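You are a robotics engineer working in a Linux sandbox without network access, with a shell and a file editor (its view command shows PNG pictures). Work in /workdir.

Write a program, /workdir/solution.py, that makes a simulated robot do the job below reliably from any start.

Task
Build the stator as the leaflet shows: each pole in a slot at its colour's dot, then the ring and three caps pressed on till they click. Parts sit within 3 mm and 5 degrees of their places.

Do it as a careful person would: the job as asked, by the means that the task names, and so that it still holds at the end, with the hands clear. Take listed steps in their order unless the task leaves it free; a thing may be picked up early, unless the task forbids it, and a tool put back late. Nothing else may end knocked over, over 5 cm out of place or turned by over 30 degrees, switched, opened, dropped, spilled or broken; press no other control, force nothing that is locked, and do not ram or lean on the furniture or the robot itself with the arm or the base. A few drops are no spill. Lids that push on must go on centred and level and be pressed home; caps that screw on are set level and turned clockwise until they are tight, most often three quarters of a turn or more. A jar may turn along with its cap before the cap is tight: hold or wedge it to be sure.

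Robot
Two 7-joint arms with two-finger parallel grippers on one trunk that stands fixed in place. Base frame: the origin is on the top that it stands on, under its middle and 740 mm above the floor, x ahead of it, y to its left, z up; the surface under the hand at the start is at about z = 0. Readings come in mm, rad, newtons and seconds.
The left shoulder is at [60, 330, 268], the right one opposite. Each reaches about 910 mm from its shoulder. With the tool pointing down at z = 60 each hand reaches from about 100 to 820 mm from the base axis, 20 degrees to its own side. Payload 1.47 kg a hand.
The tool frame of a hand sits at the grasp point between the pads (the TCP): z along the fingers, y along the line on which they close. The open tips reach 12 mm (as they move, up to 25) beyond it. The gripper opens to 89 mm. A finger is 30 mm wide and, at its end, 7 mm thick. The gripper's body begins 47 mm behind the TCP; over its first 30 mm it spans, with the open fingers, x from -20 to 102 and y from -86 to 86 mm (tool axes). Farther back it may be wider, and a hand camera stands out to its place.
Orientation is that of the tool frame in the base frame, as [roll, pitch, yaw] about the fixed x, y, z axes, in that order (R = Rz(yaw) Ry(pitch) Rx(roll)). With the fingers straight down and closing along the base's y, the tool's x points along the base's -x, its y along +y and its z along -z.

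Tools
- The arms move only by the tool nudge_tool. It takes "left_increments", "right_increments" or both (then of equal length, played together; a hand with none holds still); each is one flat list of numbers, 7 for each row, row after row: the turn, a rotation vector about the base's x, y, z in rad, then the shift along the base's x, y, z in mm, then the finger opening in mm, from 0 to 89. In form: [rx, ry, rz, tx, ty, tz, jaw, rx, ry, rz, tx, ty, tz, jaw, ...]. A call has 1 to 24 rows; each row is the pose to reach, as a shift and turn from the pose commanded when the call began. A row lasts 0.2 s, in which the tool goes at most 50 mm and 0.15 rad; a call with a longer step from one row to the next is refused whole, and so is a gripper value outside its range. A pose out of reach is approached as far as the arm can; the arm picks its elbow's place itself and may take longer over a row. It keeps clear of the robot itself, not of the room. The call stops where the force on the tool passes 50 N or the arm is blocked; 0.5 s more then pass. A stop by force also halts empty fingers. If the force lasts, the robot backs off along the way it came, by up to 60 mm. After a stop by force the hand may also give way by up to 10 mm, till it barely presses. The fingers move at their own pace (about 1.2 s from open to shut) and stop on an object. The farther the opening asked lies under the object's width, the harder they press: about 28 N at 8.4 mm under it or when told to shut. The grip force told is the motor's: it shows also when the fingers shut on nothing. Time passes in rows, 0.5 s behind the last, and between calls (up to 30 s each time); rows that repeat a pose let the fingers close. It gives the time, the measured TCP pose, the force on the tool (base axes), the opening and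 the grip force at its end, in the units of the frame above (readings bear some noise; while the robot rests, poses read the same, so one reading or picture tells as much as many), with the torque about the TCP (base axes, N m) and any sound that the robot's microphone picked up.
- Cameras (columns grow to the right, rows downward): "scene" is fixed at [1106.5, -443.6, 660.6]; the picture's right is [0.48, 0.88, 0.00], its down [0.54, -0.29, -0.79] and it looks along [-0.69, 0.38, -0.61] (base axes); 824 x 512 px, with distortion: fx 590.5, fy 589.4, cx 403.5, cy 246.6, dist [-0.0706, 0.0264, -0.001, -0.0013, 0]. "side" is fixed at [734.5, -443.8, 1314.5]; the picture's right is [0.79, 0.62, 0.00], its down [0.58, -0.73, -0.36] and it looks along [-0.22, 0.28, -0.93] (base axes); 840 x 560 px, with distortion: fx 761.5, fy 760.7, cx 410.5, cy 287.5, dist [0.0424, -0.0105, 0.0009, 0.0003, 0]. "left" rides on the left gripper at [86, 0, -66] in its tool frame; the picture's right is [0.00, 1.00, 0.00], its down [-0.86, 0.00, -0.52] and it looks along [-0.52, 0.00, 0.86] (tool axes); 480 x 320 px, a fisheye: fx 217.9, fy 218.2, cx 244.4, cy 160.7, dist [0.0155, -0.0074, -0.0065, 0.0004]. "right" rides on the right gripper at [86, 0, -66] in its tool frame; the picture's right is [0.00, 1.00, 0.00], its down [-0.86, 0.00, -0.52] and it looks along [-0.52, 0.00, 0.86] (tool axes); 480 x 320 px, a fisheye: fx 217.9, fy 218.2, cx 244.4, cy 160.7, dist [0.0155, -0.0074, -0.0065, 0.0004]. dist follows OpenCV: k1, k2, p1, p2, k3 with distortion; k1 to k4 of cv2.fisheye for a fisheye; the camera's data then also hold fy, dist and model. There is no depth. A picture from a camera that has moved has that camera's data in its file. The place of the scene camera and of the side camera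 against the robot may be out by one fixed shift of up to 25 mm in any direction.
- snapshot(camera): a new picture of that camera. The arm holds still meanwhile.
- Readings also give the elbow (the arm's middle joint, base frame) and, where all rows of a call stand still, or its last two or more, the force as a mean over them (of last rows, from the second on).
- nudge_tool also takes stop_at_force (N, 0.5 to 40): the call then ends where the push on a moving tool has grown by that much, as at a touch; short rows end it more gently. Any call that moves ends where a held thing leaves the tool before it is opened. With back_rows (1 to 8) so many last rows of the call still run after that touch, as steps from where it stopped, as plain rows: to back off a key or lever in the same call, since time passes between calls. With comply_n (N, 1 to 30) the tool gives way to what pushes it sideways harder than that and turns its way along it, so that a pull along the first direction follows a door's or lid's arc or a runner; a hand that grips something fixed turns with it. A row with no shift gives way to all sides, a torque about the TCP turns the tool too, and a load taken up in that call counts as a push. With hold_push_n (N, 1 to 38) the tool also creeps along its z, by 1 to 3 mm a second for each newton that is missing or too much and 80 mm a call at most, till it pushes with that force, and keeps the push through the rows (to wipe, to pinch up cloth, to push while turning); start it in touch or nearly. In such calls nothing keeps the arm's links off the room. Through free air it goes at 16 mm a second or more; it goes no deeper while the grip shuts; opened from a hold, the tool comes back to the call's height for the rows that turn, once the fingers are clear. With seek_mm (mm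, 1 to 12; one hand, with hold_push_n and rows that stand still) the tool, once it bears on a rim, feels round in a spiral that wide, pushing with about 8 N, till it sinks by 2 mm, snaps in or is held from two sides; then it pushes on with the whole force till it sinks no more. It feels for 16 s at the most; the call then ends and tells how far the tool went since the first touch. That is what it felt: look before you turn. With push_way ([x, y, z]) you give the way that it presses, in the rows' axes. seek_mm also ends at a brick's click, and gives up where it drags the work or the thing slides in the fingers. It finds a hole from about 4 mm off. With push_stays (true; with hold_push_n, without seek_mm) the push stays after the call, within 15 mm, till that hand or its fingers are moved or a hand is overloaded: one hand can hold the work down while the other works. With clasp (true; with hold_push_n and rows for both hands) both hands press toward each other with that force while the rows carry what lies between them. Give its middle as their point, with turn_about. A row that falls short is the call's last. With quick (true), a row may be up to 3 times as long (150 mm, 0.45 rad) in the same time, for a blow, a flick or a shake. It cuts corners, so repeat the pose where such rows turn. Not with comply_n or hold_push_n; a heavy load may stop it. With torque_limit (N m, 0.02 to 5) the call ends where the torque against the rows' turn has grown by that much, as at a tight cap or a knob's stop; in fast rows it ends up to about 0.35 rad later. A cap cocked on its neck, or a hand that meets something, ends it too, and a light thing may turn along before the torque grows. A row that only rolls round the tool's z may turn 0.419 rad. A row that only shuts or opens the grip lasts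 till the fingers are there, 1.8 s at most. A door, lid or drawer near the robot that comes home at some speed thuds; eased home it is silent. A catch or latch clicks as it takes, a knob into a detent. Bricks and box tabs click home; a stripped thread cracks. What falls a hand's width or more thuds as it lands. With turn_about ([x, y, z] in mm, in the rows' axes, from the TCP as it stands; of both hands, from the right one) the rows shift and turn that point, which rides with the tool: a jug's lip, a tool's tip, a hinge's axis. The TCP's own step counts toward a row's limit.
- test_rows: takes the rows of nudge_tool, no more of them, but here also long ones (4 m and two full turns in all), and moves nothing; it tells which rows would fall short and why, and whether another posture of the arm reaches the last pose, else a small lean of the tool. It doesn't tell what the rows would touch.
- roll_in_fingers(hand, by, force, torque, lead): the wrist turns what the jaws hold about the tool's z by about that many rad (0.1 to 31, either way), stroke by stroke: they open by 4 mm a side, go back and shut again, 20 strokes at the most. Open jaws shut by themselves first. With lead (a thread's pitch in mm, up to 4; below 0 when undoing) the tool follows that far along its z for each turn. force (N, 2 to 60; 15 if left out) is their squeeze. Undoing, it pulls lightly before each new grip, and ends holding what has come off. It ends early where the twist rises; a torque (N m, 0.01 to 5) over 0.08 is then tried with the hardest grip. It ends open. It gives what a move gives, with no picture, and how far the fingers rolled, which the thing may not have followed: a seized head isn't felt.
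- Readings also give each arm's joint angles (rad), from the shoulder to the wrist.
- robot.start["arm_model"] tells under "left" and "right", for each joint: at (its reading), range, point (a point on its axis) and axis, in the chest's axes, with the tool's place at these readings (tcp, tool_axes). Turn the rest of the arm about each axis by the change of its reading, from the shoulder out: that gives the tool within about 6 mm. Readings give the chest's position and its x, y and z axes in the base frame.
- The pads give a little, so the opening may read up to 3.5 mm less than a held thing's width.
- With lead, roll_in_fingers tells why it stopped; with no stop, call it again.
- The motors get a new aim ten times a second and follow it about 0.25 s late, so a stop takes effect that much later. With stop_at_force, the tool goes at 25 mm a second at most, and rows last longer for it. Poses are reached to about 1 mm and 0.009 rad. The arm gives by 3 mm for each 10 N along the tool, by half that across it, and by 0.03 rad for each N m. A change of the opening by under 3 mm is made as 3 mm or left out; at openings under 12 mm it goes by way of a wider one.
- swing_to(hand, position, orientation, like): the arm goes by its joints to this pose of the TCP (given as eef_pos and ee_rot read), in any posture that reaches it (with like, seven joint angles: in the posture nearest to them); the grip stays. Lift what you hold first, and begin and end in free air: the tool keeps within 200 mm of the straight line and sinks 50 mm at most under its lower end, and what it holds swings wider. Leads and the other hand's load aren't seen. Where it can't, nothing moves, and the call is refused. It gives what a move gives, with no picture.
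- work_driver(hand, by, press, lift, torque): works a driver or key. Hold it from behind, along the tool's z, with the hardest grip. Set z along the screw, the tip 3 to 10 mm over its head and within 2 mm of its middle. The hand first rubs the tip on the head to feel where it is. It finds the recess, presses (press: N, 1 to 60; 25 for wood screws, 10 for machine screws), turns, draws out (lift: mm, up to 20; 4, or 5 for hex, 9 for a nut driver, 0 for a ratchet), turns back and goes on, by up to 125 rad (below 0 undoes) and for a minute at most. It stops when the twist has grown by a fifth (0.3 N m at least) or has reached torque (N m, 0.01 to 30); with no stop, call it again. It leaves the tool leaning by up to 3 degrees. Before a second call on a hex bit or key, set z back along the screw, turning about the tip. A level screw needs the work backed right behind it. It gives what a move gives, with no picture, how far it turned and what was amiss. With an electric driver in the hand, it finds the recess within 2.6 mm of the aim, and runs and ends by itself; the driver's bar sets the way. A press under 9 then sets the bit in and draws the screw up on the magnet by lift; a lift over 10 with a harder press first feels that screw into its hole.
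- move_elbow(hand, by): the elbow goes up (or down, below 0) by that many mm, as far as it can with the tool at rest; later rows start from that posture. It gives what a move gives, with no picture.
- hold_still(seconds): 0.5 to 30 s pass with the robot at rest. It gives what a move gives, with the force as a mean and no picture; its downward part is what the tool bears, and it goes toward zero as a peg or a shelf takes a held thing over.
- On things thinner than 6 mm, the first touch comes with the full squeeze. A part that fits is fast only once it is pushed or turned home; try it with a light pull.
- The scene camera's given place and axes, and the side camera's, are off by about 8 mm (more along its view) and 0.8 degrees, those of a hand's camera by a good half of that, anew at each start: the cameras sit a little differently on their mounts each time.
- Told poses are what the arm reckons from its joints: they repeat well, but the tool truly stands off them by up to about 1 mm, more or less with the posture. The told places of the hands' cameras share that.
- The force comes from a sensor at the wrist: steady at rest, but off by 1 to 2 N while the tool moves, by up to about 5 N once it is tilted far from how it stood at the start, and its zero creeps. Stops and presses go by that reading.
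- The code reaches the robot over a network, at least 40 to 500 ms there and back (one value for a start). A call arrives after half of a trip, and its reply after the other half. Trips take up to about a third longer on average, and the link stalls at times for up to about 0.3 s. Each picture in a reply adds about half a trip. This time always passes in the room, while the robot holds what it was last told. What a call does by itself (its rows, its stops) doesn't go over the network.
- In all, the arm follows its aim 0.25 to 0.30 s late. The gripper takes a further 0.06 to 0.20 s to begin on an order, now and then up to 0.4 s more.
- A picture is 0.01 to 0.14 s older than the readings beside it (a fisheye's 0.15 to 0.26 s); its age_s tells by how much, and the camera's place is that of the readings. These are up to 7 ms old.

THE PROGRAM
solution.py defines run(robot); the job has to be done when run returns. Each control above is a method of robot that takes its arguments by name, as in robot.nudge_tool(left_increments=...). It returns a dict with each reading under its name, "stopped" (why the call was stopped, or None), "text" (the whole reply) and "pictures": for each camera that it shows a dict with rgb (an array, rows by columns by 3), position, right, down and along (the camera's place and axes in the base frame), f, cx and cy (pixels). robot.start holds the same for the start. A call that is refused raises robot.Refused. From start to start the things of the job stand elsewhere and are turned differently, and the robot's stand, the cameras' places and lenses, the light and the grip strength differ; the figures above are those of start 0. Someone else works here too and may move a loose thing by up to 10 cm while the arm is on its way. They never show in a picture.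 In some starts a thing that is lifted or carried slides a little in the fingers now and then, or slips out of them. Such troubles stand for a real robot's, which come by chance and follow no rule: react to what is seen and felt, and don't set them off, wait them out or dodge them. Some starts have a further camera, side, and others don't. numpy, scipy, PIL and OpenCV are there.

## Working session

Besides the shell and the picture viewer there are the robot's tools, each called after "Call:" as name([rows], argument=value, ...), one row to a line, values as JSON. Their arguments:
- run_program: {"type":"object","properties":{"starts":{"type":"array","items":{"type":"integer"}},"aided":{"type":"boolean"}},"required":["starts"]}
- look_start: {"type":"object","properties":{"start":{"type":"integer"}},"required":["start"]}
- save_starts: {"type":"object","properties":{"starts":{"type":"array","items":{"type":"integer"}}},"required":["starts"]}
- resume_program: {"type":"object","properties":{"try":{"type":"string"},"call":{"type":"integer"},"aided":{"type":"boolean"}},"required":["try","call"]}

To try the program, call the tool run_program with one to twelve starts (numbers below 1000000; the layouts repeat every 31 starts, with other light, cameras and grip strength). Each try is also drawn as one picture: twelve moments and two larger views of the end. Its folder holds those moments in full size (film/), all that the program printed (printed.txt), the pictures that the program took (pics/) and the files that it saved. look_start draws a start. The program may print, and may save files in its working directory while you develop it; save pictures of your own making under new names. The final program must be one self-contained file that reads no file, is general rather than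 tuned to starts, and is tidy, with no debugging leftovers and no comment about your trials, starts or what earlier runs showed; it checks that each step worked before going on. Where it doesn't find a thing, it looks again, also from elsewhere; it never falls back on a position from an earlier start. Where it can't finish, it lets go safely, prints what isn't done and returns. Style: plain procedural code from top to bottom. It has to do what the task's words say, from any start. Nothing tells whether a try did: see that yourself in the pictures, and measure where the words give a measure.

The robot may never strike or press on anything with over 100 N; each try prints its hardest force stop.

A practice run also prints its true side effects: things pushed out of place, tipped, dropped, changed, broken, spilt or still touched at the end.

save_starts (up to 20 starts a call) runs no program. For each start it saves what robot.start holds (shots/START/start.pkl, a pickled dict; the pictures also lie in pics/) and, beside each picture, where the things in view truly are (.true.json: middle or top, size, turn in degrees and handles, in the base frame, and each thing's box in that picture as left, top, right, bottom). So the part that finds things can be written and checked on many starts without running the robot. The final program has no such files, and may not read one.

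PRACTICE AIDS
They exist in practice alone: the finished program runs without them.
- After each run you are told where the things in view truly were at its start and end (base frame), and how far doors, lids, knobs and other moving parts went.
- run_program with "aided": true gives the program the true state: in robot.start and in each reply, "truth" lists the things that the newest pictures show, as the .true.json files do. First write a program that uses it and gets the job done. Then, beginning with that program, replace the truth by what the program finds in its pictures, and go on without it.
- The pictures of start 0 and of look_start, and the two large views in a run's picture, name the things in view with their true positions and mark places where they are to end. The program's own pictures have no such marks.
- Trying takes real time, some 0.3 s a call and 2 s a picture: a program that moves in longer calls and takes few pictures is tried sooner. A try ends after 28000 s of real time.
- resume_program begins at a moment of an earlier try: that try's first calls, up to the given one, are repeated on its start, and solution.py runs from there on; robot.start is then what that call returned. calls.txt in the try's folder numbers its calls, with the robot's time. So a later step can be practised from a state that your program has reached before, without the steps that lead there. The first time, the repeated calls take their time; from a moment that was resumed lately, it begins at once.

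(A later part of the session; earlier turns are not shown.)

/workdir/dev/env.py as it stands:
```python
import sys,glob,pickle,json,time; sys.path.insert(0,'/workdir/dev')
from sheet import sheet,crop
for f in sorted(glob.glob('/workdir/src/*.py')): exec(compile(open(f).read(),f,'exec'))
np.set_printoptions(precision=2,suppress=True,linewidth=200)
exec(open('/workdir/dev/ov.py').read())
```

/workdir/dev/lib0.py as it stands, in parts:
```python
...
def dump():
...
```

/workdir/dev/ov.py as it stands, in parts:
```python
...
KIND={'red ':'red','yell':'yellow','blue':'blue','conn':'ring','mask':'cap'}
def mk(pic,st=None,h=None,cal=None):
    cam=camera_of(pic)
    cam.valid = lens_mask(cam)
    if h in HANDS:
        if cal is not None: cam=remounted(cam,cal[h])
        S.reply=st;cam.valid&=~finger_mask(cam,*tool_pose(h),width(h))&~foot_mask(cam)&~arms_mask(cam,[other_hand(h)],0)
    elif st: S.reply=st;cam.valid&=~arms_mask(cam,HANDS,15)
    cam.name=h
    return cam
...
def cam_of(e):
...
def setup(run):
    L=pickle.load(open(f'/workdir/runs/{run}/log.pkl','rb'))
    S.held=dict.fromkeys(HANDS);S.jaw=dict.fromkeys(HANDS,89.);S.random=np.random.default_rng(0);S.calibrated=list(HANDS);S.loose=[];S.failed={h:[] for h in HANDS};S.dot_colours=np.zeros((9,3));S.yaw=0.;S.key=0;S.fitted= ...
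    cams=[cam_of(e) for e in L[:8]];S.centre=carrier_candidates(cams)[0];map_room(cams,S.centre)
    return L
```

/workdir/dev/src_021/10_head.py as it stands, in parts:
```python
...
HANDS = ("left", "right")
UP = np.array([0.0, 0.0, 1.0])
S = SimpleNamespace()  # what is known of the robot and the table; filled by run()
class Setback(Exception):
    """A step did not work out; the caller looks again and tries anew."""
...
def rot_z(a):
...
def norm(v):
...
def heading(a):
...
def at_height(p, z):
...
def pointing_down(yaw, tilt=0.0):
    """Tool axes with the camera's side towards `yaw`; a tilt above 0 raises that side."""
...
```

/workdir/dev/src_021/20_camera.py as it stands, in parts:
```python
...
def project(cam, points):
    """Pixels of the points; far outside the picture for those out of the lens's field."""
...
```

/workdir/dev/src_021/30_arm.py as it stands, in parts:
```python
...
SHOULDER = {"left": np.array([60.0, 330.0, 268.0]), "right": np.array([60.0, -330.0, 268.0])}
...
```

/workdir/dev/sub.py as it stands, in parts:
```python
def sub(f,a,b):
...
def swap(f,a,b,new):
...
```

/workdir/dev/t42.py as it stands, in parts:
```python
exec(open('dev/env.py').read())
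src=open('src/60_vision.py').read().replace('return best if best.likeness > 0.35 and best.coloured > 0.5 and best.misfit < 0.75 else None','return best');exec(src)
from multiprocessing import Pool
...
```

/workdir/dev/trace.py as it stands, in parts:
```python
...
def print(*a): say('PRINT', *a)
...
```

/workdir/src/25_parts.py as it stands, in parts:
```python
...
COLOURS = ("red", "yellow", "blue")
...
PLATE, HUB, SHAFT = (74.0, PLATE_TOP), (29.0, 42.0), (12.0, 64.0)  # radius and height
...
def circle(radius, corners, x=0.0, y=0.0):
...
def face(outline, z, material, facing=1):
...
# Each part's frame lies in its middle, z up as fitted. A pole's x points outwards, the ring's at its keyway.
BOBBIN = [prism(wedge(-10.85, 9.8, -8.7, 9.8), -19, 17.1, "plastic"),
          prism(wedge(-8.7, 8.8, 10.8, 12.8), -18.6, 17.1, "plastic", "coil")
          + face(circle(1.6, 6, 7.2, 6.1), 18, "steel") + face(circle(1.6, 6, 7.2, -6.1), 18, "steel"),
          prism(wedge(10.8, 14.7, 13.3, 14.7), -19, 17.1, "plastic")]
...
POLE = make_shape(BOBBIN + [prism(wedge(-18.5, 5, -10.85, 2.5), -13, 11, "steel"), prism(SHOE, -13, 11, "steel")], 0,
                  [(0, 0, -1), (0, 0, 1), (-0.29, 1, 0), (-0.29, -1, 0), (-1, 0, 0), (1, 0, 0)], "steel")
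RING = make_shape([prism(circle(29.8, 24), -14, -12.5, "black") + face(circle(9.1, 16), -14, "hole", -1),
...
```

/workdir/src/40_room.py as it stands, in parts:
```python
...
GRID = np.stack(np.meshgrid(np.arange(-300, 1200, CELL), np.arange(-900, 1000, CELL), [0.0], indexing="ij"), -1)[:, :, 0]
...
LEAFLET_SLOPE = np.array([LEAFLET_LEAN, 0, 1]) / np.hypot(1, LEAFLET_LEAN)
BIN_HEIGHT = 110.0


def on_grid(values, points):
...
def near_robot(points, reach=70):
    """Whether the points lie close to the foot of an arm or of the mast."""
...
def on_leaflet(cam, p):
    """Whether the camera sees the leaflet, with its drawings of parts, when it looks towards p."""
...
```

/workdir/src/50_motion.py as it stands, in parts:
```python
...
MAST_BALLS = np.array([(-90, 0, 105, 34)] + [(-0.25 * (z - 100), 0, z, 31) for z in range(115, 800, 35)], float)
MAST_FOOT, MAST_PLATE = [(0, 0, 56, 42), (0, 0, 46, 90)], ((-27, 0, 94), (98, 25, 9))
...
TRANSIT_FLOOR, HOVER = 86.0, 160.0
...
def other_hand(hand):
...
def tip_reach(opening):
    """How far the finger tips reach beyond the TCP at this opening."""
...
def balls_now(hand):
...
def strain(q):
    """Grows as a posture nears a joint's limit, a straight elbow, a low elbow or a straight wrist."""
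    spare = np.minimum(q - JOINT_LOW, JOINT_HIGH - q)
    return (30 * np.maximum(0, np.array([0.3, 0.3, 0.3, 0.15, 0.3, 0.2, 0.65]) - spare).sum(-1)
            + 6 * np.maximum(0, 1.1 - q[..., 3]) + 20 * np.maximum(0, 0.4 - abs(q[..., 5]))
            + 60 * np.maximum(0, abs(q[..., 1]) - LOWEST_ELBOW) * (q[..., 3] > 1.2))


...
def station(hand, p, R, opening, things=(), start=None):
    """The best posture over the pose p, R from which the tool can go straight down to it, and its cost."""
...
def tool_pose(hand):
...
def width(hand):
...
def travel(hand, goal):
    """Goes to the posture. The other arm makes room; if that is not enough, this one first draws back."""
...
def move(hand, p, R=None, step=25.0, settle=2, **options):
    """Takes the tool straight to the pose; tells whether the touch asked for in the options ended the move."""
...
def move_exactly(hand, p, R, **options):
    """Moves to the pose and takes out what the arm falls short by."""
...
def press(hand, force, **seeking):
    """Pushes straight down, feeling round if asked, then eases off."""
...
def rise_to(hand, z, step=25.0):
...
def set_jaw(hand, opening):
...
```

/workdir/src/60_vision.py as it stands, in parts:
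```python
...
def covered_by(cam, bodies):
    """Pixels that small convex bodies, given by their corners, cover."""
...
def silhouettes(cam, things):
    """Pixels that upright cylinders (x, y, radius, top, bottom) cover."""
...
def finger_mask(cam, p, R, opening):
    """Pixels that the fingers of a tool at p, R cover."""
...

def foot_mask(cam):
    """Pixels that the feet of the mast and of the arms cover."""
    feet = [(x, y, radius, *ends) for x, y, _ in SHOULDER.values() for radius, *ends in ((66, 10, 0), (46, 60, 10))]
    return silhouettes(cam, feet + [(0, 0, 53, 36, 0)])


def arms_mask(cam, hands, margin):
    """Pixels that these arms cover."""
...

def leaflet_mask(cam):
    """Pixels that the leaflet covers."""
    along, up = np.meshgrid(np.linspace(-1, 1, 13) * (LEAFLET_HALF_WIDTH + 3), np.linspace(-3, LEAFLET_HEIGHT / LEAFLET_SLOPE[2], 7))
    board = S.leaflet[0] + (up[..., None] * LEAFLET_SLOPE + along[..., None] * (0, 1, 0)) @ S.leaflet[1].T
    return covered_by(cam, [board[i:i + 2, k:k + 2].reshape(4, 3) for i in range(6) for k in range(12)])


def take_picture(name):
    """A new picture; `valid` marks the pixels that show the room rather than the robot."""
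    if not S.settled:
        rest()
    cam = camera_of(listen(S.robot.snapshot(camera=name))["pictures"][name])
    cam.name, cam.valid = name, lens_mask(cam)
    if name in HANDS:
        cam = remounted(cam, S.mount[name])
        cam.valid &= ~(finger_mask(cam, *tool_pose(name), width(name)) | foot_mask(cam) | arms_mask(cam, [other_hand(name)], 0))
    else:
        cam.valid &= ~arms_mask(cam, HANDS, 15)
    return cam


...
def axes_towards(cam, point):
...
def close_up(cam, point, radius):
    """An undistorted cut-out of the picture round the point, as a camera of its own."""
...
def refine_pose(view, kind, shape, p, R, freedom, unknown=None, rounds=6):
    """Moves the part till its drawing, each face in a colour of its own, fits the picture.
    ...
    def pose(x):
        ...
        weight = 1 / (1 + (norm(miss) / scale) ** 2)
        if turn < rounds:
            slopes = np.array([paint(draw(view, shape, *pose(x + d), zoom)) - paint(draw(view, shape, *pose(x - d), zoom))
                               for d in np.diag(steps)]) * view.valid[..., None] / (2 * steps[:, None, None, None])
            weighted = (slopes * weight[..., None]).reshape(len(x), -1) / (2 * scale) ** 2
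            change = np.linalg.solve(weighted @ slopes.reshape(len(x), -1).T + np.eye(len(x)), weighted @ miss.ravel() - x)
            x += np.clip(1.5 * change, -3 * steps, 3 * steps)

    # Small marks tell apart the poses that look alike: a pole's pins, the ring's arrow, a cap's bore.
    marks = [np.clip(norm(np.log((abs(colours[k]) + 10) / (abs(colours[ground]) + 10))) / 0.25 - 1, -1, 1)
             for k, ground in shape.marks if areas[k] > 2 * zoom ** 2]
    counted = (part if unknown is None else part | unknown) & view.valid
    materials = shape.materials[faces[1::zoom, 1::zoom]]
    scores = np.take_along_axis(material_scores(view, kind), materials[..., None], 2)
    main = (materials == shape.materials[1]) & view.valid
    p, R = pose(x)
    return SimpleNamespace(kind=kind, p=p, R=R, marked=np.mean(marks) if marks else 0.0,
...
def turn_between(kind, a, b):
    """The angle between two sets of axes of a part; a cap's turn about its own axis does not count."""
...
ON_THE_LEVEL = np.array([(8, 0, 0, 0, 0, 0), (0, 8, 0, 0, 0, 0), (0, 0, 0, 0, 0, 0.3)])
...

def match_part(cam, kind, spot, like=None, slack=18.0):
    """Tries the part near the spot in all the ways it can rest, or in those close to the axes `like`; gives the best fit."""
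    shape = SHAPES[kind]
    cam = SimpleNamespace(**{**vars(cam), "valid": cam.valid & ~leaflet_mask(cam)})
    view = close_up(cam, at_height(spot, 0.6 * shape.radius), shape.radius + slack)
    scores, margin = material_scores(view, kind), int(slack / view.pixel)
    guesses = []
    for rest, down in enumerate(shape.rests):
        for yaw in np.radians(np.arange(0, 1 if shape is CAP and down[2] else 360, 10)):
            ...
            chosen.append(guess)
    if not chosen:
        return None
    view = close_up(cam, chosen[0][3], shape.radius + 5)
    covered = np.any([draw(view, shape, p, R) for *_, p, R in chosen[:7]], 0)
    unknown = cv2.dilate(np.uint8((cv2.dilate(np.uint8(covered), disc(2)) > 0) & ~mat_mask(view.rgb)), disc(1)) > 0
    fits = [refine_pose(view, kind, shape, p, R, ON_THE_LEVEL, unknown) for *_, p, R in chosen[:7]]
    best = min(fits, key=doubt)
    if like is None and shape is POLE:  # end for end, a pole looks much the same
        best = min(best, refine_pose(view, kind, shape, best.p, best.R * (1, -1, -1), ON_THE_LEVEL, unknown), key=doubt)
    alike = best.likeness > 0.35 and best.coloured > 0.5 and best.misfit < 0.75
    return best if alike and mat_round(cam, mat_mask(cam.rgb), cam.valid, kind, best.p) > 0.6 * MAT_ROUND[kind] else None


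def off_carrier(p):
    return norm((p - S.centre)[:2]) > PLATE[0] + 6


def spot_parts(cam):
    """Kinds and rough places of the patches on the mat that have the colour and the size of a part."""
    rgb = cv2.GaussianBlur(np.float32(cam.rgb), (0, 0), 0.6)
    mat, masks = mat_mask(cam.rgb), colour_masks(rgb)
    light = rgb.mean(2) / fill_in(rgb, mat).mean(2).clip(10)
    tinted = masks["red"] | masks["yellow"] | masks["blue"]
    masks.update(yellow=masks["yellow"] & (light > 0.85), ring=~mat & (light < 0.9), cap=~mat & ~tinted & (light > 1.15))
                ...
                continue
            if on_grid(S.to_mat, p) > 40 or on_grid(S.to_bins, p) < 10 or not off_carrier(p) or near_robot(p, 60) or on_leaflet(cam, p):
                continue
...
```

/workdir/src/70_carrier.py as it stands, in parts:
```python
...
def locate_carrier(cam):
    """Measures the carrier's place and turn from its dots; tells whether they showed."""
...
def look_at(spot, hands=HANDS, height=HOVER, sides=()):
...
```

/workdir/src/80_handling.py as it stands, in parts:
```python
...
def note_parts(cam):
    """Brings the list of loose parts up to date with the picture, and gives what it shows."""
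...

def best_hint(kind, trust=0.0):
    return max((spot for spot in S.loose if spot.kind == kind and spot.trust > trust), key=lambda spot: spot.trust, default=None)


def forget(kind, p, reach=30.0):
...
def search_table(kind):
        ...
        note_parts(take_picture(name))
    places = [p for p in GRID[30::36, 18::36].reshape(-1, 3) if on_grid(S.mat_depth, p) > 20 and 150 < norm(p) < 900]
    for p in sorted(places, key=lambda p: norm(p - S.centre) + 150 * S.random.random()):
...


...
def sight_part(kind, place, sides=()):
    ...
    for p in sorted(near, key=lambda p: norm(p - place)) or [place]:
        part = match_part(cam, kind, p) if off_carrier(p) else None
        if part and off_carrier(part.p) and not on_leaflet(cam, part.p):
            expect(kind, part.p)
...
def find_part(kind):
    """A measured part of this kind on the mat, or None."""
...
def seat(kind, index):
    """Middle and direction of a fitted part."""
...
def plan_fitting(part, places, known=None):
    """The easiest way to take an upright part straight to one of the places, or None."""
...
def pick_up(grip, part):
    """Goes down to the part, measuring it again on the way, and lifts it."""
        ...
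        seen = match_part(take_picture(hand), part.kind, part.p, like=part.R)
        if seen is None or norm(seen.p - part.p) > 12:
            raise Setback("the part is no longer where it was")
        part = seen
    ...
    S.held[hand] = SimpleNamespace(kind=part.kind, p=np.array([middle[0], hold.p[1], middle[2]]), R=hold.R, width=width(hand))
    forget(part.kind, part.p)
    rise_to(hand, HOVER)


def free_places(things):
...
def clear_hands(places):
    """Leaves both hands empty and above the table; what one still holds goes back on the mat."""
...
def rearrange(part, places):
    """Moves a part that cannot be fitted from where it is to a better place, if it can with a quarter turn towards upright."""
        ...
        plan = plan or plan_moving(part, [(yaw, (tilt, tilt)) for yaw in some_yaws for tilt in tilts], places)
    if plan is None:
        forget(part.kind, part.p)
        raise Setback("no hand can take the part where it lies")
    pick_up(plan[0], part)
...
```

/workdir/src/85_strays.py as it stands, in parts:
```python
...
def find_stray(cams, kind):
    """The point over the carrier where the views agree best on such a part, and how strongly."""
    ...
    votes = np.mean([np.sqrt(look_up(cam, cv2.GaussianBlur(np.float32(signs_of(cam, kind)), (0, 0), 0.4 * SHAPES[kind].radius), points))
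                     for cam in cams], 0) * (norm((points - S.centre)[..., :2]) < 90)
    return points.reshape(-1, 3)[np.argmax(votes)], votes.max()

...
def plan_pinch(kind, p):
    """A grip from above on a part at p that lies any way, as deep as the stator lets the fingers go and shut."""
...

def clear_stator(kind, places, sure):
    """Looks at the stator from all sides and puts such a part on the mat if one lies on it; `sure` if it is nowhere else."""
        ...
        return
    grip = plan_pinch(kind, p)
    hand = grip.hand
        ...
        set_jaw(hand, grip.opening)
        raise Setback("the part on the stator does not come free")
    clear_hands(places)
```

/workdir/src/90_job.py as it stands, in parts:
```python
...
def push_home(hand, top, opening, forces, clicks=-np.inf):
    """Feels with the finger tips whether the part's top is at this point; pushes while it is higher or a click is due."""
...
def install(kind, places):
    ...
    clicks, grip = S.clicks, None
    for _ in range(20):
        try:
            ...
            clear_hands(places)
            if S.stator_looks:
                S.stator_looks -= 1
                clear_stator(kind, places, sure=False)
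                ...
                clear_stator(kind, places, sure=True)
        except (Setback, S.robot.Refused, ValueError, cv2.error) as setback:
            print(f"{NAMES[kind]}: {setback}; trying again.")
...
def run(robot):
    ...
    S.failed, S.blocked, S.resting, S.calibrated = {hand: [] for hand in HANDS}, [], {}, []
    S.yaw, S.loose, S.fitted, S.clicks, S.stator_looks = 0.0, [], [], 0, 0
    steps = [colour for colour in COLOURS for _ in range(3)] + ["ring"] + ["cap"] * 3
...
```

```bash
cat /tmp/bash_jobs.1000/d9ce975e4afe/stdout /tmp/bash_jobs.1000/d9ce975e4afe/stderr
```

```text
653
mode 0
red 0 114 [0.19, 0.191, 0.225, 0.389, 0.701, 0.739]
red 2 12 [0.002, 0.002, 0.002, 0.007, 0.022, 0.024]
red lying [-1, 0, 0, 0, 0, 0, 0, 0, 0, 1, 1, 1, 1, 1, 1, 1, 1, 1, 1, 1, 1, 1, 2, 2, 2, 2, 2, 2, 3, 3, 3, 3, 3, 4, 5, 6, 12, 13, 14, 18, 19, 19, 20, 22, 23, 23, 24, 27, 28, 29, 31, 34, 52, 54, 54, 58, 64, 65, 69, 70, 70, 84]
yellow 0 76 [0.094, 0.11, 0.137, 0.349, 0.689, 0.781]
yellow 2 27 [-0.022, -0.018, -0.005, 0.009, 0.042, 0.064]
yellow lying [-6, -5, -4, -4, -3, -2, -2, -1, -1, -1, -1, -1, 0, 0, 0, 1, 1, 1, 1, 1, 1, 1, 2, 2, 2, 2, 2, 2, 2, 3, 3, 3, 4, 4, 4, 4, 5, 5, 5, 5, 6, 7, 8, 8, 8, 8, 15, 15, 17, 18, 20, 20, 23, 25, 27, 32, 33, 41, 52, 55, 58, 61, 62, 63, 68]
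blue 0 210 [0.21, 0.223, 0.265, 0.373, 0.728, 0.855]
blue 2 8 [-0.006, -0.005, -0.003, 0.012, 0.025, 0.026]
blue lying [-1, -1, 0, 0, 0, 1, 1, 2, 2, 2, 5, 6, 7, 7, 8, 14, 14, 20, 25, 27, 32, 36, 45, 47, 53, 57, 58, 64, 70]
mode 1
red 0 114 [0.169, 0.174, 0.213, 0.366, 0.669, 0.722]
red 2 12 [-0.013, -0.013, -0.012, -0.007, 0.003, 0.004]
red lying [-10, -10, -9, -9, -8, -8, -8, -7, -7, -7, -7, -7, -7, -6, -6, -5, -5, -5, -4, -4, -4, -3, -2, -2, -1, -1, -1, -1, -1, -1, -1, -1, -1, -1, 0, 0, 0, 0, 3, 4, 7, 7, 9, 9, 10, 11, 12, 15, 17, 17, 22, 23, 28, 43, 50, 56, 60, 62, 65, 67, 67, 81]
yellow 0 76 [0.035, 0.039, 0.092, 0.303, 0.672, 0.758]
yellow 2 27 [-0.056, -0.055, -0.045, -0.017, 0.008, 0.016]
yellow lying [-18, -15, -15, -14, -14, -13, -12, -12, -11, -11, -10, -10, -10, -9, -9, -9, -9, -8, -8, -8, -8, -8, -7, -7, -7, -7, -6, -6, -6, -6, -6, -6, -5, -5, -5, -5, -3, -3, -3, -3, -3, -3, -2, -1, -1, -1, 0, 0, 0, 3, 4, 4, 9, 10, 14, 15, 22, 24, 39, 47, 52, 53, 53, 56, 58]
blue 0 210 [0.172, 0.2, 0.24, 0.349, 0.712, 0.819]
blue 2 8 [-0.043, -0.041, -0.036, -0.008, 0.007, 0.009]
blue lying [-18, -16, -15, -14, -12, -10, -8, -8, -7, -6, -5, -3, -2, -2, -1, 1, 3, 7, 10, 18, 25, 27, 30, 40, 44, 52, 55, 55, 66]
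mode 2
red 0 114 [0.151, 0.164, 0.195, 0.353, 0.652, 0.698]
red 2 12 [-0.021, -0.021, -0.018, -0.012, 0.001, 0.002]
red lying [-9, -8, -7, -6, -6, -6, -6, -5, -5, -5, -4, -4, -4, -4, -4, -4, -3, -3, -3, -3, -3, -3, -2, -2, -1, -1, -1, -1, -1, -1, -1, -1, -1, 0, 0, 0, 0, 1, 2, 3, 3, 4, 5, 7, 7, 7, 7, 9, 9, 14, 15, 15, 29, 30, 44, 52, 54, 54, 58, 64, 65, 78]
yellow 0 76 [0.051, 0.061, 0.105, 0.299, 0.639, 0.731]
yellow 2 27 [-0.065, -0.061, -0.044, -0.016, 0.018, 0.033]
yellow lying [-11, -10, -9, -8, -7, -7, -7, -7, -6, -6, -6, -5, -5, -5, -5, -5, -5, -4, -4, -4, -4, -3, -3, -3, -3, -3, -3, -2, -2, -2, -2, -2, -2, -2, -2, -1, -1, -1, -1, 0, 0, 0, 0, 0, 0, 0, 1, 1, 1, 2, 2, 3, 4, 6, 8, 8, 14, 16, 27, 37, 40, 44, 47, 48, 52]
blue 0 210 [0.181, 0.2, 0.236, 0.344, 0.698, 0.809]
blue 2 8 [-0.039, -0.038, -0.034, -0.009, -0.001, 0.0]
blue lying [-9, -9, -9, -9, -7, -7, -6, -6, -6, -4, -3, -2, 0, 0, 1, 1, 2, 2, 6, 11, 16, 17, 21, 26, 40, 49, 52, 52, 61]

real	19m24.168s
user	38m3.179s
sys	0m2.371s
/workdir/dev/t62.py:13: RuntimeWarning: invalid value encountered in divide
  if mode==0: v=(ground-c[:,:4].mean(1))@tint/(tint@tint)
/workdir/dev/t62.py:14: RuntimeWarning: invalid value encountered in divide
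  elif mode==1: sat=c@tint/(tint@tint);v=np.percentile(sat[:,4:],25,axis=1)-sat[:,:4].mean(1)
/workdir/dev/t62.py:15: RuntimeWarning: invalid value encountered in divide
  elif mode==2: sat=c@tint/(tint@tint);v=(sat[:,4:10]+sat[:,10:]).min(1)/2-sat[:,:4].mean(1)
```

```bash
cd /workdir; python - <<'E'
exec(open('dev/sub.py').read())
sub('src/25_parts.py','''(-1, 0, 0), (1, 0, 0)], "steel")''','''(-1, 0, 0), (1, 0, 0)], None)''')
sub('src/60_vision.py',"""    # Small marks tell apart the poses that look alike: a pole's pins, the ring's arrow, a cap's bore.""","""    # Small marks tell apart the poses that look alike: the ring's arrow, a cap's bore.""")
sub('src/60_vision.py','''def match_part(cam, kind, spot,''','''def wrong_end(view, p, R):
    """Whether the end that a pole turns to the camera is not the one that its pose says; only its top has two pins."""
    eye = (view.origin - p) @ R
    shifts = np.stack(np.meshgrid(*[np.linspace(-1.5, 1.5, 7)] * 2), -1).reshape(-1, 1, 2)
    greyness = 0
    for pin in PINS:
        points = np.insert(pin + shifts + np.vstack([circle(0.6, 4), circle(3.4, 12)]), 2, 17.8 * np.sign(eye[2]), -1)
        seen = (p + points @ R.T - view.origin) @ view.axes.T
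        colours = np.log(cv2.remap(view.rgb, np.float32(seen[..., :2] / seen[..., 2:] * view.focal + view.half), None, cv2.INTER_LINEAR) + 10)
        middle, ground = colours[:, :4].mean(1), np.median(colours[:, 4:], 1)
        tint = np.median(ground, 0) - np.median(ground, 0).mean()
        greyness += (ground - middle) @ tint / (tint @ tint + 1e-6) / len(PINS)
    return abs(eye[2]) - 17 > 0.25 * norm(eye) and (greyness.max() > 0.085) != (eye[2] > 0)


def match_part(cam, kind, spot,''')
sub('src/60_vision.py','''    if like is None and shape is POLE:  # end for end, a pole looks much the same
        best = min(best, refine_pose(view, kind, shape, best.p, best.R * (1, -1, -1), ON_THE_LEVEL, unknown), key=doubt)
    alike = best.likeness > 0.35''','''    if shape is POLE and (like is None or like[2, 2] > 0.7) and wrong_end(view, best.p, best.R):
        best = refine_pose(view, kind, shape, best.p, best.R * (1, -1, -1), ON_THE_LEVEL, unknown)
    alike = best.likeness > 0.48''')
sub('src/25_parts.py','''          + face(circle(1.6, 6, 7.2, 6.1), 18, "steel") + face(circle(1.6, 6, 7.2, -6.1), 18, "steel"),''','''          + face(circle(1.6, 6, *PINS[0]), 18, "steel") + face(circle(1.6, 6, *PINS[1]), 18, "steel"),''')
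sub('src/25_parts.py','''BOBBIN = [''','''PINS = ((7.2, 6.1), (7.2, -6.1))
BOBBIN = [''')
sub('src/80_handling.py','''        if seen is None or norm(seen.p - part.p) > 12:
            raise Setback("the part is no longer where it was")''','''        if seen is None or norm(seen.p - part.p) > 12 or turn_between(part.kind, seen.R, part.R) > 1:
            raise Setback("the part is not as it was seen")''')
E
cat > dev/t63.py <<'E'
exec(open('dev/env.py').read())
import re
D=[]
for f in sorted(glob.glob('runs/02*/trace.txt')):
    run=f.split('/')[1];T=open(f).read().split('\n')
    if not any('find_stray' in l for l in T): continue
    L=pickle.load(open(f'runs/{run}/log.pkl','rb'));fitted=[];key=None;last=None
    for l in T:
        m=re.search(r'==== (\w+) (\d+)',l)
        if m: fitted.append((m[1],int(m[2])))
        m=re.search(r'survey -> key (\d)',l)
        if m: key=int(m[1])
        m=re.search(r'locate_carrier -> \w+ \[(\S+), (\S+)\] (\S+)',l)
        if m: pose=[float(x) for x in m.groups()]
        m=re.match(r' *(\d+) find_stray -> (\w+) .*views (\d)',l)
        if m and key is not None:
            es=[e for e in L if e['n']<=int(m[1])][-int(m[3]):]
            tr={(t['name'],tuple(t['centre'])):t for e in es for t in e['truth'] or []}
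            near=[t for t in tr.values() if KIND.get(t['name'][:4]) and norm(np.array(t['centre'][:2])-pose[:2])<100]
            sig=(len(fitted),sorted((t['name'],tuple(np.round(np.array(t['centre'])/8))) for t in near))
            if sum(d['sig']==sig and d['run']==run for d in D)<2: D.append(dict(run=run,n=int(m[1]),kind=m[2],es=es,fitted=list(fitted),key=key,pose=pose,near=near,sig=sig))
pickle.dump(D,open('dev/strays.pkl','wb'));print(len(D))
E
python dev/t63.py; cat > dev/t64.py <<'E'
exec(open('dev/env.py').read())
D=pickle.load(open('dev/strays.pkl','rb'));S.held=dict.fromkeys(HANDS);S.jaw=dict.fromkeys(HANDS,89.)
def load(d):
    S.fitted,S.key,S.centre,S.yaw=d['fitted'],d['key'],at_height(d['pose'],0),np.radians(d['pose'][2])
    strays=[t for t in d['near'] if not any(k==KIND[t['name'][:4]] and norm(seat(k,i)[0]-t['centre'])<6 for k,i in S.fitted)]
    return [cam_of(e) for e in d['es']],strays
def run_all(kinds):
  for d in D:
    cams,strays=load(d)
    for kind in {d['kind']}|({'ring'} if 7<=len(S.fitted)<=9 else set()):
        if kind not in kinds: continue
        p,v=find_stray(cams,kind);t=[t for t in strays if KIND[t['name'][:4]]==kind]
        print(d['run'][:3]+d['run'][9:],d['n'],kind,len(S.fitted),f'{v:.2f}',(p-S.centre).round(),[((t['centre']-S.centre).round().tolist(),t['tilt']) for t in t])
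if __name__=='__main__': run_all(sys.argv[1:])
E
python dev/t64.py ring cap
```

```text
62
02117 928 ring 8 0.55 [ 2. -2. 27.] []
02117 1003 ring 8 0.55 [ 2. -2. 27.] []
02129 426 ring 8 0.50 [ 0.  5. 23.] []
0213 853 ring 9 0.54 [-8. -2. 35.] [([0.0, -1.0, 57.0], 0)]
0213 1068 ring 9 0.54 [-5. -8. 35.] [([0.0, -1.0, 57.0], 0)]
0213 1754 ring 9 0.55 [-8. -2. 35.] [([1.0, -1.0, 57.0], 0)]
0213 1963 ring 9 0.58 [-2. -2. 39.] [([0.0, -1.0, 57.0], 0)]
0213 2213 ring 9 0.58 [-2.  0. 43.] [([1.0, -1.0, 57.0], 0)]
0213 2452 ring 9 0.54 [-5. -5. 35.] [([-0.0, -1.0, 57.0], 0)]
0213 2929 ring 9 0.55 [-5. -2. 35.] [([0.0, -1.0, 57.0], 0)]
0213 3008 ring 9 0.55 [-2. -8. 35.] [([1.0, -1.0, 57.0], 0)]
0213 3570 ring 9 0.57 [-5. -2. 39.] [([0.0, -1.0, 57.0], 0)]
02527 399 ring 8 0.52 [ 0. 10. 23.] []
02710 642 ring 8 0.55 [  2. -10.  23.] []
02710 730 ring 9 0.72 [ 2.  0. 71.] [([1.0, 6.0, 71.0], 27)]
02710 1409 ring 9 0.72 [ 2.  0. 71.] [([1.0, 6.0, 71.0], 27)]
02711 961 ring 7 0.54 [  8. -28.  15.] []
02711 1065 ring 9 0.78 [-25.  38.  39.] [([-21.0, 39.0, 64.0], 0)]
02711 1160 cap 10 0.67 [18.  5. 75.] [([17.0, 3.0, 72.0], 0)]
02711 1245 cap 11 0.47 [10. 20. 63.] []
02711 1275 cap 11 0.41 [80. -5. 87.] []
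02711 1410 cap 12 0.44 [ 85. -22.  87.] []
02711 1430 cap 12 0.45 [10. 20. 63.] []
02712 595 ring 7 0.54 [-5. -2. 23.] []
02712 616 ring 7 0.56 [-2. -3. 27.] []
02714 708 ring 7 0.57 [-2.  8. 27.] []
02714 733 ring 7 0.57 [-2. 10. 27.] []
02714 842 ring 7 0.57 [-2. 10. 19.] []
02714 872 ring 7 0.58 [-5. 12. 19.] []
0279 610 ring 8 0.53 [ 8. 12. 15.] []
0279 826 cap 11 0.88 [40. 15. 63.] [([40.0, 14.0, 59.0], 0)]
0279 950 cap 12 0.68 [-70.  48.  15.] [([-70.0, 48.0, 7.0], 90)]
```

```bash
cd /workdir; python dev/t64.py red yellow blue | awk '{k=$5; if ($NF=="[]") print "neg",k; else print "pos",k}' | sort | awk '{a[$1]=a[$1]" "$2} END{for(k in a) print k,a[k]}'; for s in 10 12; do grep -B1 "PRINT.*cannot swing" runs/027_start$s/trace.txt | grep REFUSED | head -5 | cut -c1-260; done; grep -c "cannot swing" runs/02[157]*/trace.txt | tr '\n' ' '; grep -B3 "another posture" runs/027_start10/trace.txt | head -5 | cut -c1-250
```

```text
neg  0.06 0.07 0.08 0.09 0.10 0.10 0.11 0.12 0.12 0.13 0.14 0.14 0.15 0.16 0.18 0.19 0.22 0.27
pos  0.52 0.52 0.53 0.53 0.64 0.65 0.65 0.65 0.65 0.66 0.66 0.66 0.67 0.67 0.67 0.68 0.69 0.69 0.69 0.70 0.70 0.71 0.72 0.73 0.74
 201 REFUSED swing_to it found no way there; nothing moved [-1.23, -0.66, 0.49, 2.74, -2.67, -0.96, 0.24] {'left': [0.93, -0.34, -0.12, 2.06, -0.04, 1.42, 0.04], 'right': [-1.17, -0.63, 0.44, 2.73, -2.65, -0.92, 0.26]}
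 263 REFUSED swing_to it found no way there; nothing moved [-2.47, 0.69, 2.45, 2.72, 2.59, -0.99, -0.69] {'left': [0.92, -0.34, 0.11, 2.06, 0.04, 1.42, -0.04], 'right': [-2.33, 0.76, 2.37, 2.73, 2.46, -1.01, -0.56]}
 265 REFUSED swing_to it found no way there; nothing moved [-2.3, 0.8, 2.38, 2.73, 2.47, -1.06, -0.71] {'left': [0.92, -0.34, 0.11, 2.06, 0.04, 1.42, -0.04], 'right': [-2.33, 0.76, 2.38, 2.72, 2.47, -1.03, -0.57]}
 294 REFUSED swing_to it found no way there; nothing moved [-1.89, -0.92, 0.85, 2.77, -2.37, -1.12, 1.19] {'left': [0.79, -0.34, -0.22, 2.06, -0.08, 1.42, 0.07], 'right': [-1.86, -0.87, 0.85, 2.76, -2.37, -1.06, 1.22]}
1089 REFUSED swing_to it found no way there; nothing moved [1.74, -1.02, 0.88, 3.01, 0.32, 0.89, 2.41] {'left': [1.76, -0.98, 0.84, 2.98, 0.26, 0.9, 2.39], 'right': [-0.25, -0.34, -0.01, 2.06, -0.0, 1.42, 0.0]}
 138 REFUSED swing_to it found no way there; nothing moved [-0.44, -0.7, 0.48, 2.78, -2.71, -0.99, 0.54] {'left': [0.78, -0.34, -0.21, 2.06, -0.07, 1.42, 0.07], 'right': [-0.41, -0.69, 0.43, 2.78, -2.67, -0.96, 0.55]}
 167 REFUSED swing_to it found no way there; nothing moved [-1.7, 0.72, 2.5, 2.72, 2.65, -1.03, -1.06] {'left': [0.77, -0.34, -0.2, 2.06, -0.07, 1.42, 0.07], 'right': [-1.62, 0.73, 2.41, 2.66, 2.57, -1.03, -0.89]}
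runs/021_start13/trace.txt:0 runs/021_start17/trace.txt:0 runs/021_start18/trace.txt:0 runs/021_start19/trace.txt:0 runs/021_start23/trace.txt:0 runs/021_start27/trace.txt:1 runs/021_start29/trace.txt:0 runs/021_start3/trace.txt:0 runs/021_start4/trace.txt:0 runs/021_start5/trace.txt:0 runs/021_start6/trace.txt:0 runs/021_start8/trace.txt:0 runs/025_start0/trace.txt:0 runs/025_start17/trace.txt:0 runs/025_start23/trace.txt:0 runs/025_start27/trace.txt:0 runs/025_start3/trace.txt:0 runs/025_start7/trace.txt:0 runs/027_start10/trace.txt:8 runs/027_start11/trace.txt:0 runs/027_start12/trace.txt:2 runs/027_start14/trace.txt:0 runs/027_start2/trace.txt:0 runs/027_start9/trace.txt:0   73 survey -> key 5 208 colours [1 2 0 1 2 0 1 2 0] 14.0 leaflet [509.7 -51.1   0. ] loose [('re', 12), ('re', 16), ('ye', 14), ('ye', 13), ('ye', 14), ('bl', 10), ('bl', 14), ('bl', 2), ('ri', 7), ('ca', 14), ('ca', 10), ('ca', 6), ('re', 8), ('ca'
  79 match_part -> red [ 504.5 -371.1   19. ] y141.7 up1.0 mis0.10 mk1.0 li1.07 red [504, -372, 19]y142t0
  79 pick_up right cost 2.9 index 2 tilt 0>0 [ 0.   1.1 37.5]
  82 PRINT red pole: the right arm has taken another posture than was asked; trying again.
--
```

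```bash
cd /workdir; cat > dev/t65.py <<'E'
exec(open('dev/env.py').read())
from PIL import Image
S.held=dict.fromkeys(HANDS);S.jaw=dict.fromkeys(HANDS,89.)
ims=[]
for run,n,p in (('027_start10',871,(-78.7,-19,12)),('027_start10',884,(-70,6,12)),('027_start2',594,(471,-846,18)),('027_start2',517,(267,244,19))):
    e=[e for e in pickle.load(open(f'runs/{run}/log.pkl','rb')) if e['n']==n][0];cam=cam_of(e);im=cam.rgb.copy()
    cv2.circle(im,tuple(np.int32(project(cam,np.array(p,float)))),25,(255,0,255));im[~cam.valid]//=2;ims.append(im)
Image.fromarray(np.vstack([np.hstack(ims[:2]),np.hstack(ims[2:])])).save('view/a.png')
E
python dev/t65.py
```

```text
(no output)
```

View /workdir/view/a.png

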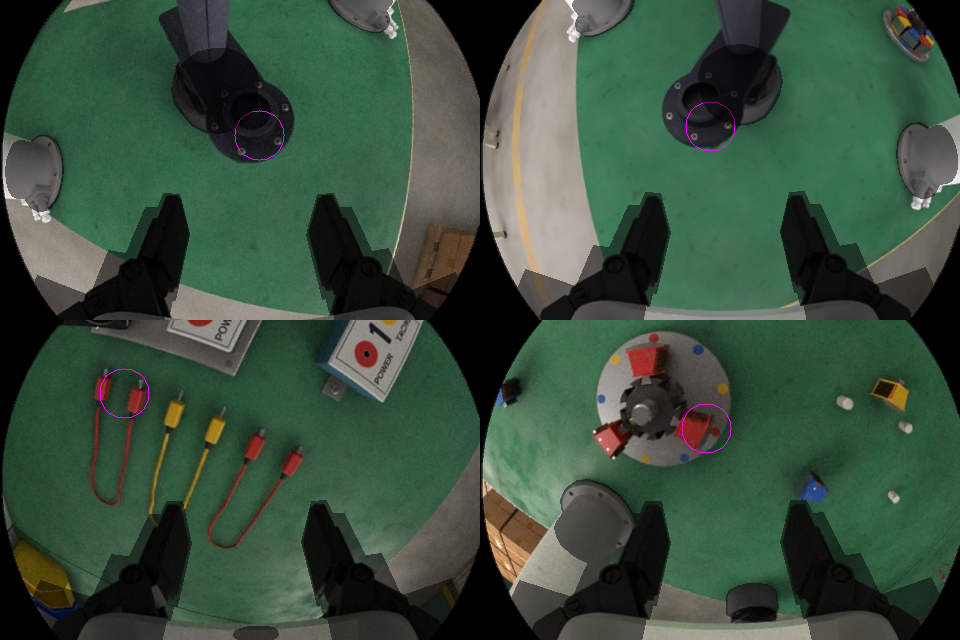

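```bash
cd /workdir; python - <<'E'
exec(open('dev/sub.py').read())
swap('src/60_vision.py','def foot_mask(cam):','def leaflet_mask(cam):','''def balls_mask(cam, balls, margin=0):
    return covered_by(cam, [ball[:3] + circle(ball[3] + margin, 10) @ axes_towards(cam, ball[:3])[:2] for ball in balls])


def stand_mask(cam):
    """Pixels that the mast and the feet of the arms cover."""
    feet = [(x, y, radius, *ends) for x, y, _ in SHOULDER.values() for radius, *ends in ((66, 10, 0), (46, 60, 10))]
    plate = MAST_PLATE[0] + MAST_PLATE[1] * np.stack(np.meshgrid(*[(-1, 1)] * 3), -1).reshape(-1, 3)
    return (silhouettes(cam, feet + [(0, 0, 53, 36, 0), (0, 0, 35, 90, 0), (*MAST_BALLS[0, :2], 42, 115, 85)])
            | covered_by(cam, [plate]) | balls_mask(cam, MAST_BALLS[MAST_BALLS[:, 2] < cam.origin[2] - 50]))


''')
sub('src/60_vision.py','''        cam.valid &= ~(finger_mask(cam, *tool_pose(name), width(name)) | foot_mask(cam) | arms_mask(cam, [other_hand(name)], 0))
    else:
        cam.valid &= ~arms_mask(cam, HANDS, 15)
''','''        cam.valid &= ~(finger_mask(cam, *tool_pose(name), width(name)) | balls_mask(cam, balls_now(other_hand(name))))
    else:
        cam.valid &= ~balls_mask(cam, np.vstack([balls_now(hand) for hand in HANDS]), 15)
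    cam.valid &= ~stand_mask(cam)
''')
sub('src/60_vision.py','''def off_carrier(p):
    return norm((p - S.centre)[:2]) > PLATE[0] + 6
''','''def on_workplace(p):
    """Whether the point lies on the mat round the carrier, and not in a bin or on another bench."""
    return (PLATE[0] + 6 < norm((p - S.centre)[:2]) < WORKPLACE and not near_robot(p, 60)
            and on_grid(S.to_mat, p) < 40 and on_grid(S.to_bins, p) > 10)
''')
sub('src/60_vision.py','''            if on_grid(S.to_mat, p) > 40 or on_grid(S.to_bins, p) < 10 or not off_carrier(p) or near_robot(p, 60) or on_leaflet(cam, p):''','''            if not on_workplace(p) or on_leaflet(cam, p):''')
sub('src/40_room.py','BIN_HEIGHT = 110.0','BIN_HEIGHT = 110.0\nWORKPLACE = 680.0  # what lies farther than this from the carrier belongs to other jobs')
sub('src/50_motion.py','''    """Grows as a posture nears a joint's limit, a straight elbow, a low elbow or a straight wrist."""''','''    """Grows as a posture nears a joint's limit, a straight, folded or low elbow, or a straight wrist."""''')
sub('src/50_motion.py','np.array([0.3, 0.3, 0.3, 0.15, 0.3, 0.2, 0.65])','np.array([0.3, 0.3, 0.3, 0.55, 0.3, 0.2, 0.65])') if 0 else None
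sub('src/50_motion.py','''            + 6 * np.maximum(0, 1.1 - q[..., 3]) + 20''','''            + 6 * np.maximum(0, 1.1 - q[..., 3]) + 25 * np.maximum(0, q[..., 3] - 2.6) + 20''')
sub('src/80_handling.py','''    places = [p for p in GRID[30::36, 18::36].reshape(-1, 3) if on_grid(S.mat_depth, p) > 20 and 150 < norm(p) < 900]''',
'''    places = [p for p in GRID[30::36, 18::36].reshape(-1, 3) if on_workplace(p) and on_grid(S.mat_depth, p) > 20 and 150 < norm(p) < 900]''')
sub('src/80_handling.py','''def best_hint(kind, trust=0.0):
    return max((spot for spot in S.loose if spot.kind == kind and spot.trust > trust), key=lambda spot: spot.trust, default=None)
''','''def failures(kind, p, reach=30.0):
    """How many attempts to take such a part from this place have come to nothing."""
    return sum((norm((p - place)[..., :2]) < reach for other, place in S.in_vain if other == kind), 0)


def best_hint(kind, trust=0.0):
    return max((spot for spot in S.loose if spot.kind == kind and spot.trust > trust and failures(kind, spot.p) < 3),
               key=lambda spot: spot.trust, default=None)
''')
sub('src/80_handling.py','''        part = match_part(cam, kind, p) if off_carrier(p) else None
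        if part and off_carrier(part.p) and not on_leaflet(cam, part.p):''','''        part = match_part(cam, kind, p) if on_workplace(p) and failures(kind, p) < 3 else None
        if part and on_workplace(part.p) and not on_leaflet(cam, part.p):''')
sub('src/80_handling.py','''    forget(part.kind, part.p)
    rise_to(hand, HOVER)
''','''    forget(part.kind, part.p)
    S.in_vain.pop()
    rise_to(hand, HOVER)
''')
sub('src/80_handling.py','''    if plan is None:
        forget(part.kind, part.p)
        raise''','''    if plan is None:
        raise''')

sub('src/85_strays.py','''                     for cam in cams], 0) * (norm((points - S.centre)[..., :2]) < 90)
''','''                     for cam in cams], 0) * (norm((points - S.centre)[..., :2]) < 90) * 0.9 ** failures(kind, points, 15)
''')
swap('src/85_strays.py','def clear_stator(','    grip = plan_pinch(kind, p)','''def look_for_stray(kind, sure):
    """Looks at the stator from all sides and gives the place of such a part on it, if any; `sure` if it is nowhere else."""
    cams = []
    for yaw in np.radians(np.arange(0, 360, 90)) + S.random.random():
        try:
            cams.append(look_at(S.centre, S.calibrated, sides=(yaw,)))
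        except Setback as setback:
            print(f"No look from that side: {setback}.")
            continue
        locate_carrier(cams[-1])
        note_parts(cams[-1])
    if len(cams) < 2:
        raise Setback("the stator cannot be seen")
    p, votes = find_stray(cams, kind)
    return p if votes > (0.15 if sure else {"ring": 0.65, "cap": 0.55}.get(kind, 0.38)) else None


def finish_fallen_pole(kind, index):
    """Pushes home a pole that has fallen into its slot; its pins then show whether it sits right."""
    middle, angle = seat(kind, index)
    options = [(*station(hand, middle + 44 * UP, R, 0), hand, R)
               for hand in S.calibrated for R in (pointing_down(angle + side * np.pi / 2) for side in (-1, 1))]
    q, cost, hand, R = min(options, key=lambda option: option[1])
    if not np.isfinite(cost):
        raise Setback("no hand reaches the slot")
    travel(hand, q)
    locate_carrier(take_picture(hand))
    middle, angle = seat(kind, index)
    top = middle - 5 * heading(angle) + 17.1 * UP
    set_jaw(hand, 0)
    move_exactly(hand, top + 60 * UP, R)
    if move(hand, top + (tip_reach(0) + 4) * UP, step=3, stop_at_force=6):
        press(hand, 15)
    push_home(hand, top, 0, (15, 28))
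    set_jaw(hand, 60)
    view = close_up(take_picture(hand), middle, POLE.radius + 5)
    if wrong_end(view, middle, rot_z(angle)):
        S.stator_looks = 3
        raise Setback("the pole does not sit in its slot")


def take_off_stator(kind, p, places):
    """Pinches the part that lies at p on the stator and puts it on the mat."""
''')
sub('src/85_strays.py','''        raise Setback("the part on the stator does not come free")
    clear_hands(places)''','''        raise Setback("the part on the stator does not come free")
    S.in_vain.pop()
    clear_hands(places)


def recover(kind, places):
    """Deals with a part that may have fallen on the stator; gives its place if it could be fitted where it fell."""
    sure, S.stator_looks = not S.stator_looks, max(S.stator_looks - 1, 0)
    p = look_for_stray(kind, sure)
    if p is None or failures(kind, p, 15) > 5:
        S.stator_looks, S.in_vain = 0, [] if sure else S.in_vain
        return None
    slot = next((index for index in places if kind in COLOURS and norm((p - seat(kind, index)[0])[:2]) < 13 and p[2] > 40), None)
    S.in_vain.append((kind, p))
    if slot is not None and failures(kind, p, 15) % 2:
        finish_fallen_pole(kind, slot)
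    else:
        slot = take_off_stator(kind, p, places)
    S.stator_looks = 0
    return slot''')
swap('src/90_job.py','            if S.stator_looks:\n','        except (Setback, S.robot.Refused','''            part = None if S.stator_looks else find_part(kind)
            if part is None:
                index = recover(kind, places)
                if index is not None:
                    return index
                continue
            S.in_vain.append((kind, part.p))  # until the part is in the fingers
            grip = plan_fitting(part, places) if part.R[2, 2] > 0.7 else None
            if grip:
                pick_up(grip, part)
                {"ring": fit_ring, "cap": fit_cap}.get(kind, fit_pole)(grip)
                return grip.index
            rearrange(part, places)
''')
sub('src/90_job.py','    for _ in range(20):','    for _ in range(30):')
sub('src/90_job.py','S.yaw, S.loose, S.fitted, S.clicks, S.stator_looks = 0.0, [], [], 0, 0','S.yaw, S.loose, S.in_vain, S.fitted, S.clicks, S.stator_looks = 0.0, [], [], [], 0, 0')
sub('dev/ov.py','''~foot_mask(cam)&~arms_mask(cam,[other_hand(h)],0)''','''~stand_mask(cam)&~balls_mask(cam,balls_now(other_hand(h)))''')
sub('dev/ov.py','''~arms_mask(cam,HANDS,15)''','''~balls_mask(cam,np.vstack([balls_now(h) for h in HANDS]),15)&~stand_mask(cam)''')
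sub('dev/ov.py','S.blocked=[]','S.blocked=[];S.in_vain=[]')
E
grep -n "off_carrier\|arms_mask\|foot_mask\|clear_stator" src/*.py dev/trace.py; python dev/t65.py
```

```text
src/60_vision.py:34:def foot_mask(cam):
src/60_vision.py:40:def arms_mask(cam, hands, margin):
src/60_vision.py:61:        cam.valid &= ~(finger_mask(cam, *tool_pose(name), width(name)) | foot_mask(cam) | arms_mask(cam, [other_hand(name)], 0))
src/60_vision.py:63:        cam.valid &= ~arms_mask(cam, HANDS, 15)
src/60_vision.py:252:def off_carrier(p):
src/60_vision.py:276:            if on_grid(S.to_mat, p) > 40 or on_grid(S.to_bins, p) < 10 or not off_carrier(p) or near_robot(p, 60) or on_leaflet(cam, p):
src/80_handling.py:73:        part = match_part(cam, kind, p) if off_carrier(p) else None
src/80_handling.py:74:        if part and off_carrier(part.p) and not on_leaflet(cam, part.p):
src/85_strays.py:63:def clear_stator(kind, places, sure):
src/90_job.py:143:                clear_stator(kind, places, sure=False)
src/90_job.py:154:                clear_stator(kind, places, sure=True)Traceback (most recent call last):
  File "<stdin>", line 2, in <module>
  File "<string>", line 5, in swap
FileNotFoundError: [Errno 2] No such file or directory: '/workdir/src/src/60_vision.py'
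```

View /workdir/view/a.png

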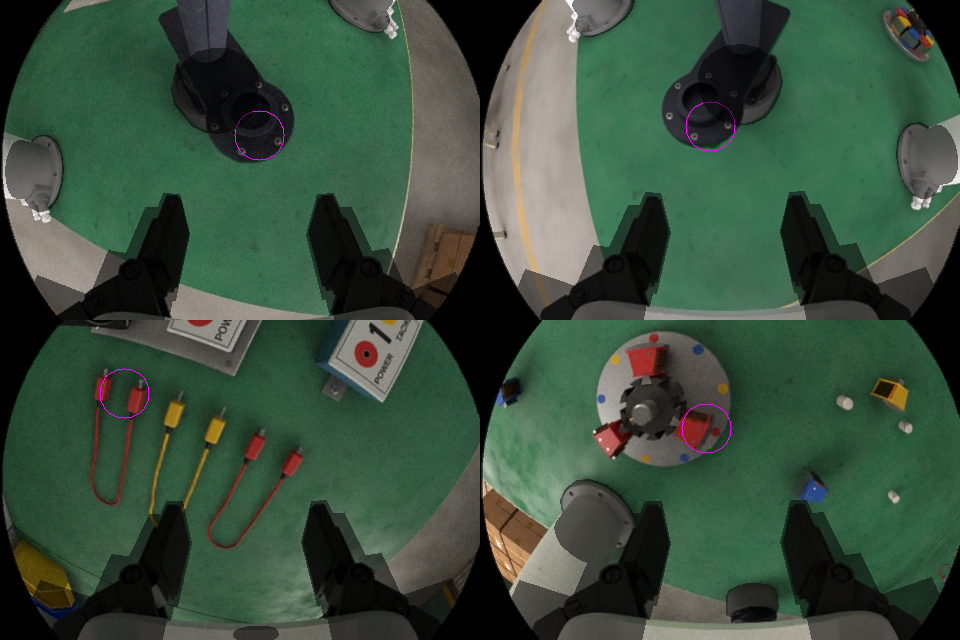

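```bash
cd /workdir; cat dev/sub.py; grep -c "wrong_end" src/60_vision.py; ls /tmp/bash_jobs.1000 | wc -l; d=$(grep -l "def finish_fallen_pole" /tmp/bash_jobs.1000/*/* 2>/dev/null); echo $d
```

```text
def sub(f,a,b):
    f='/workdir/src/'+f if '/' not in f else f
    s=open(f).read();assert s.count(a)>=1,(f,a);open(f,'w').write(s.replace(a,b))
def swap(f,a,b,new):
    f='/workdir/src/'+f;s=open(f).read();i=s.index(a);j=s.index(b,i+1) if b else len(s);open(f,'w').write(s[:i]+new+s[j:])
2
2
```

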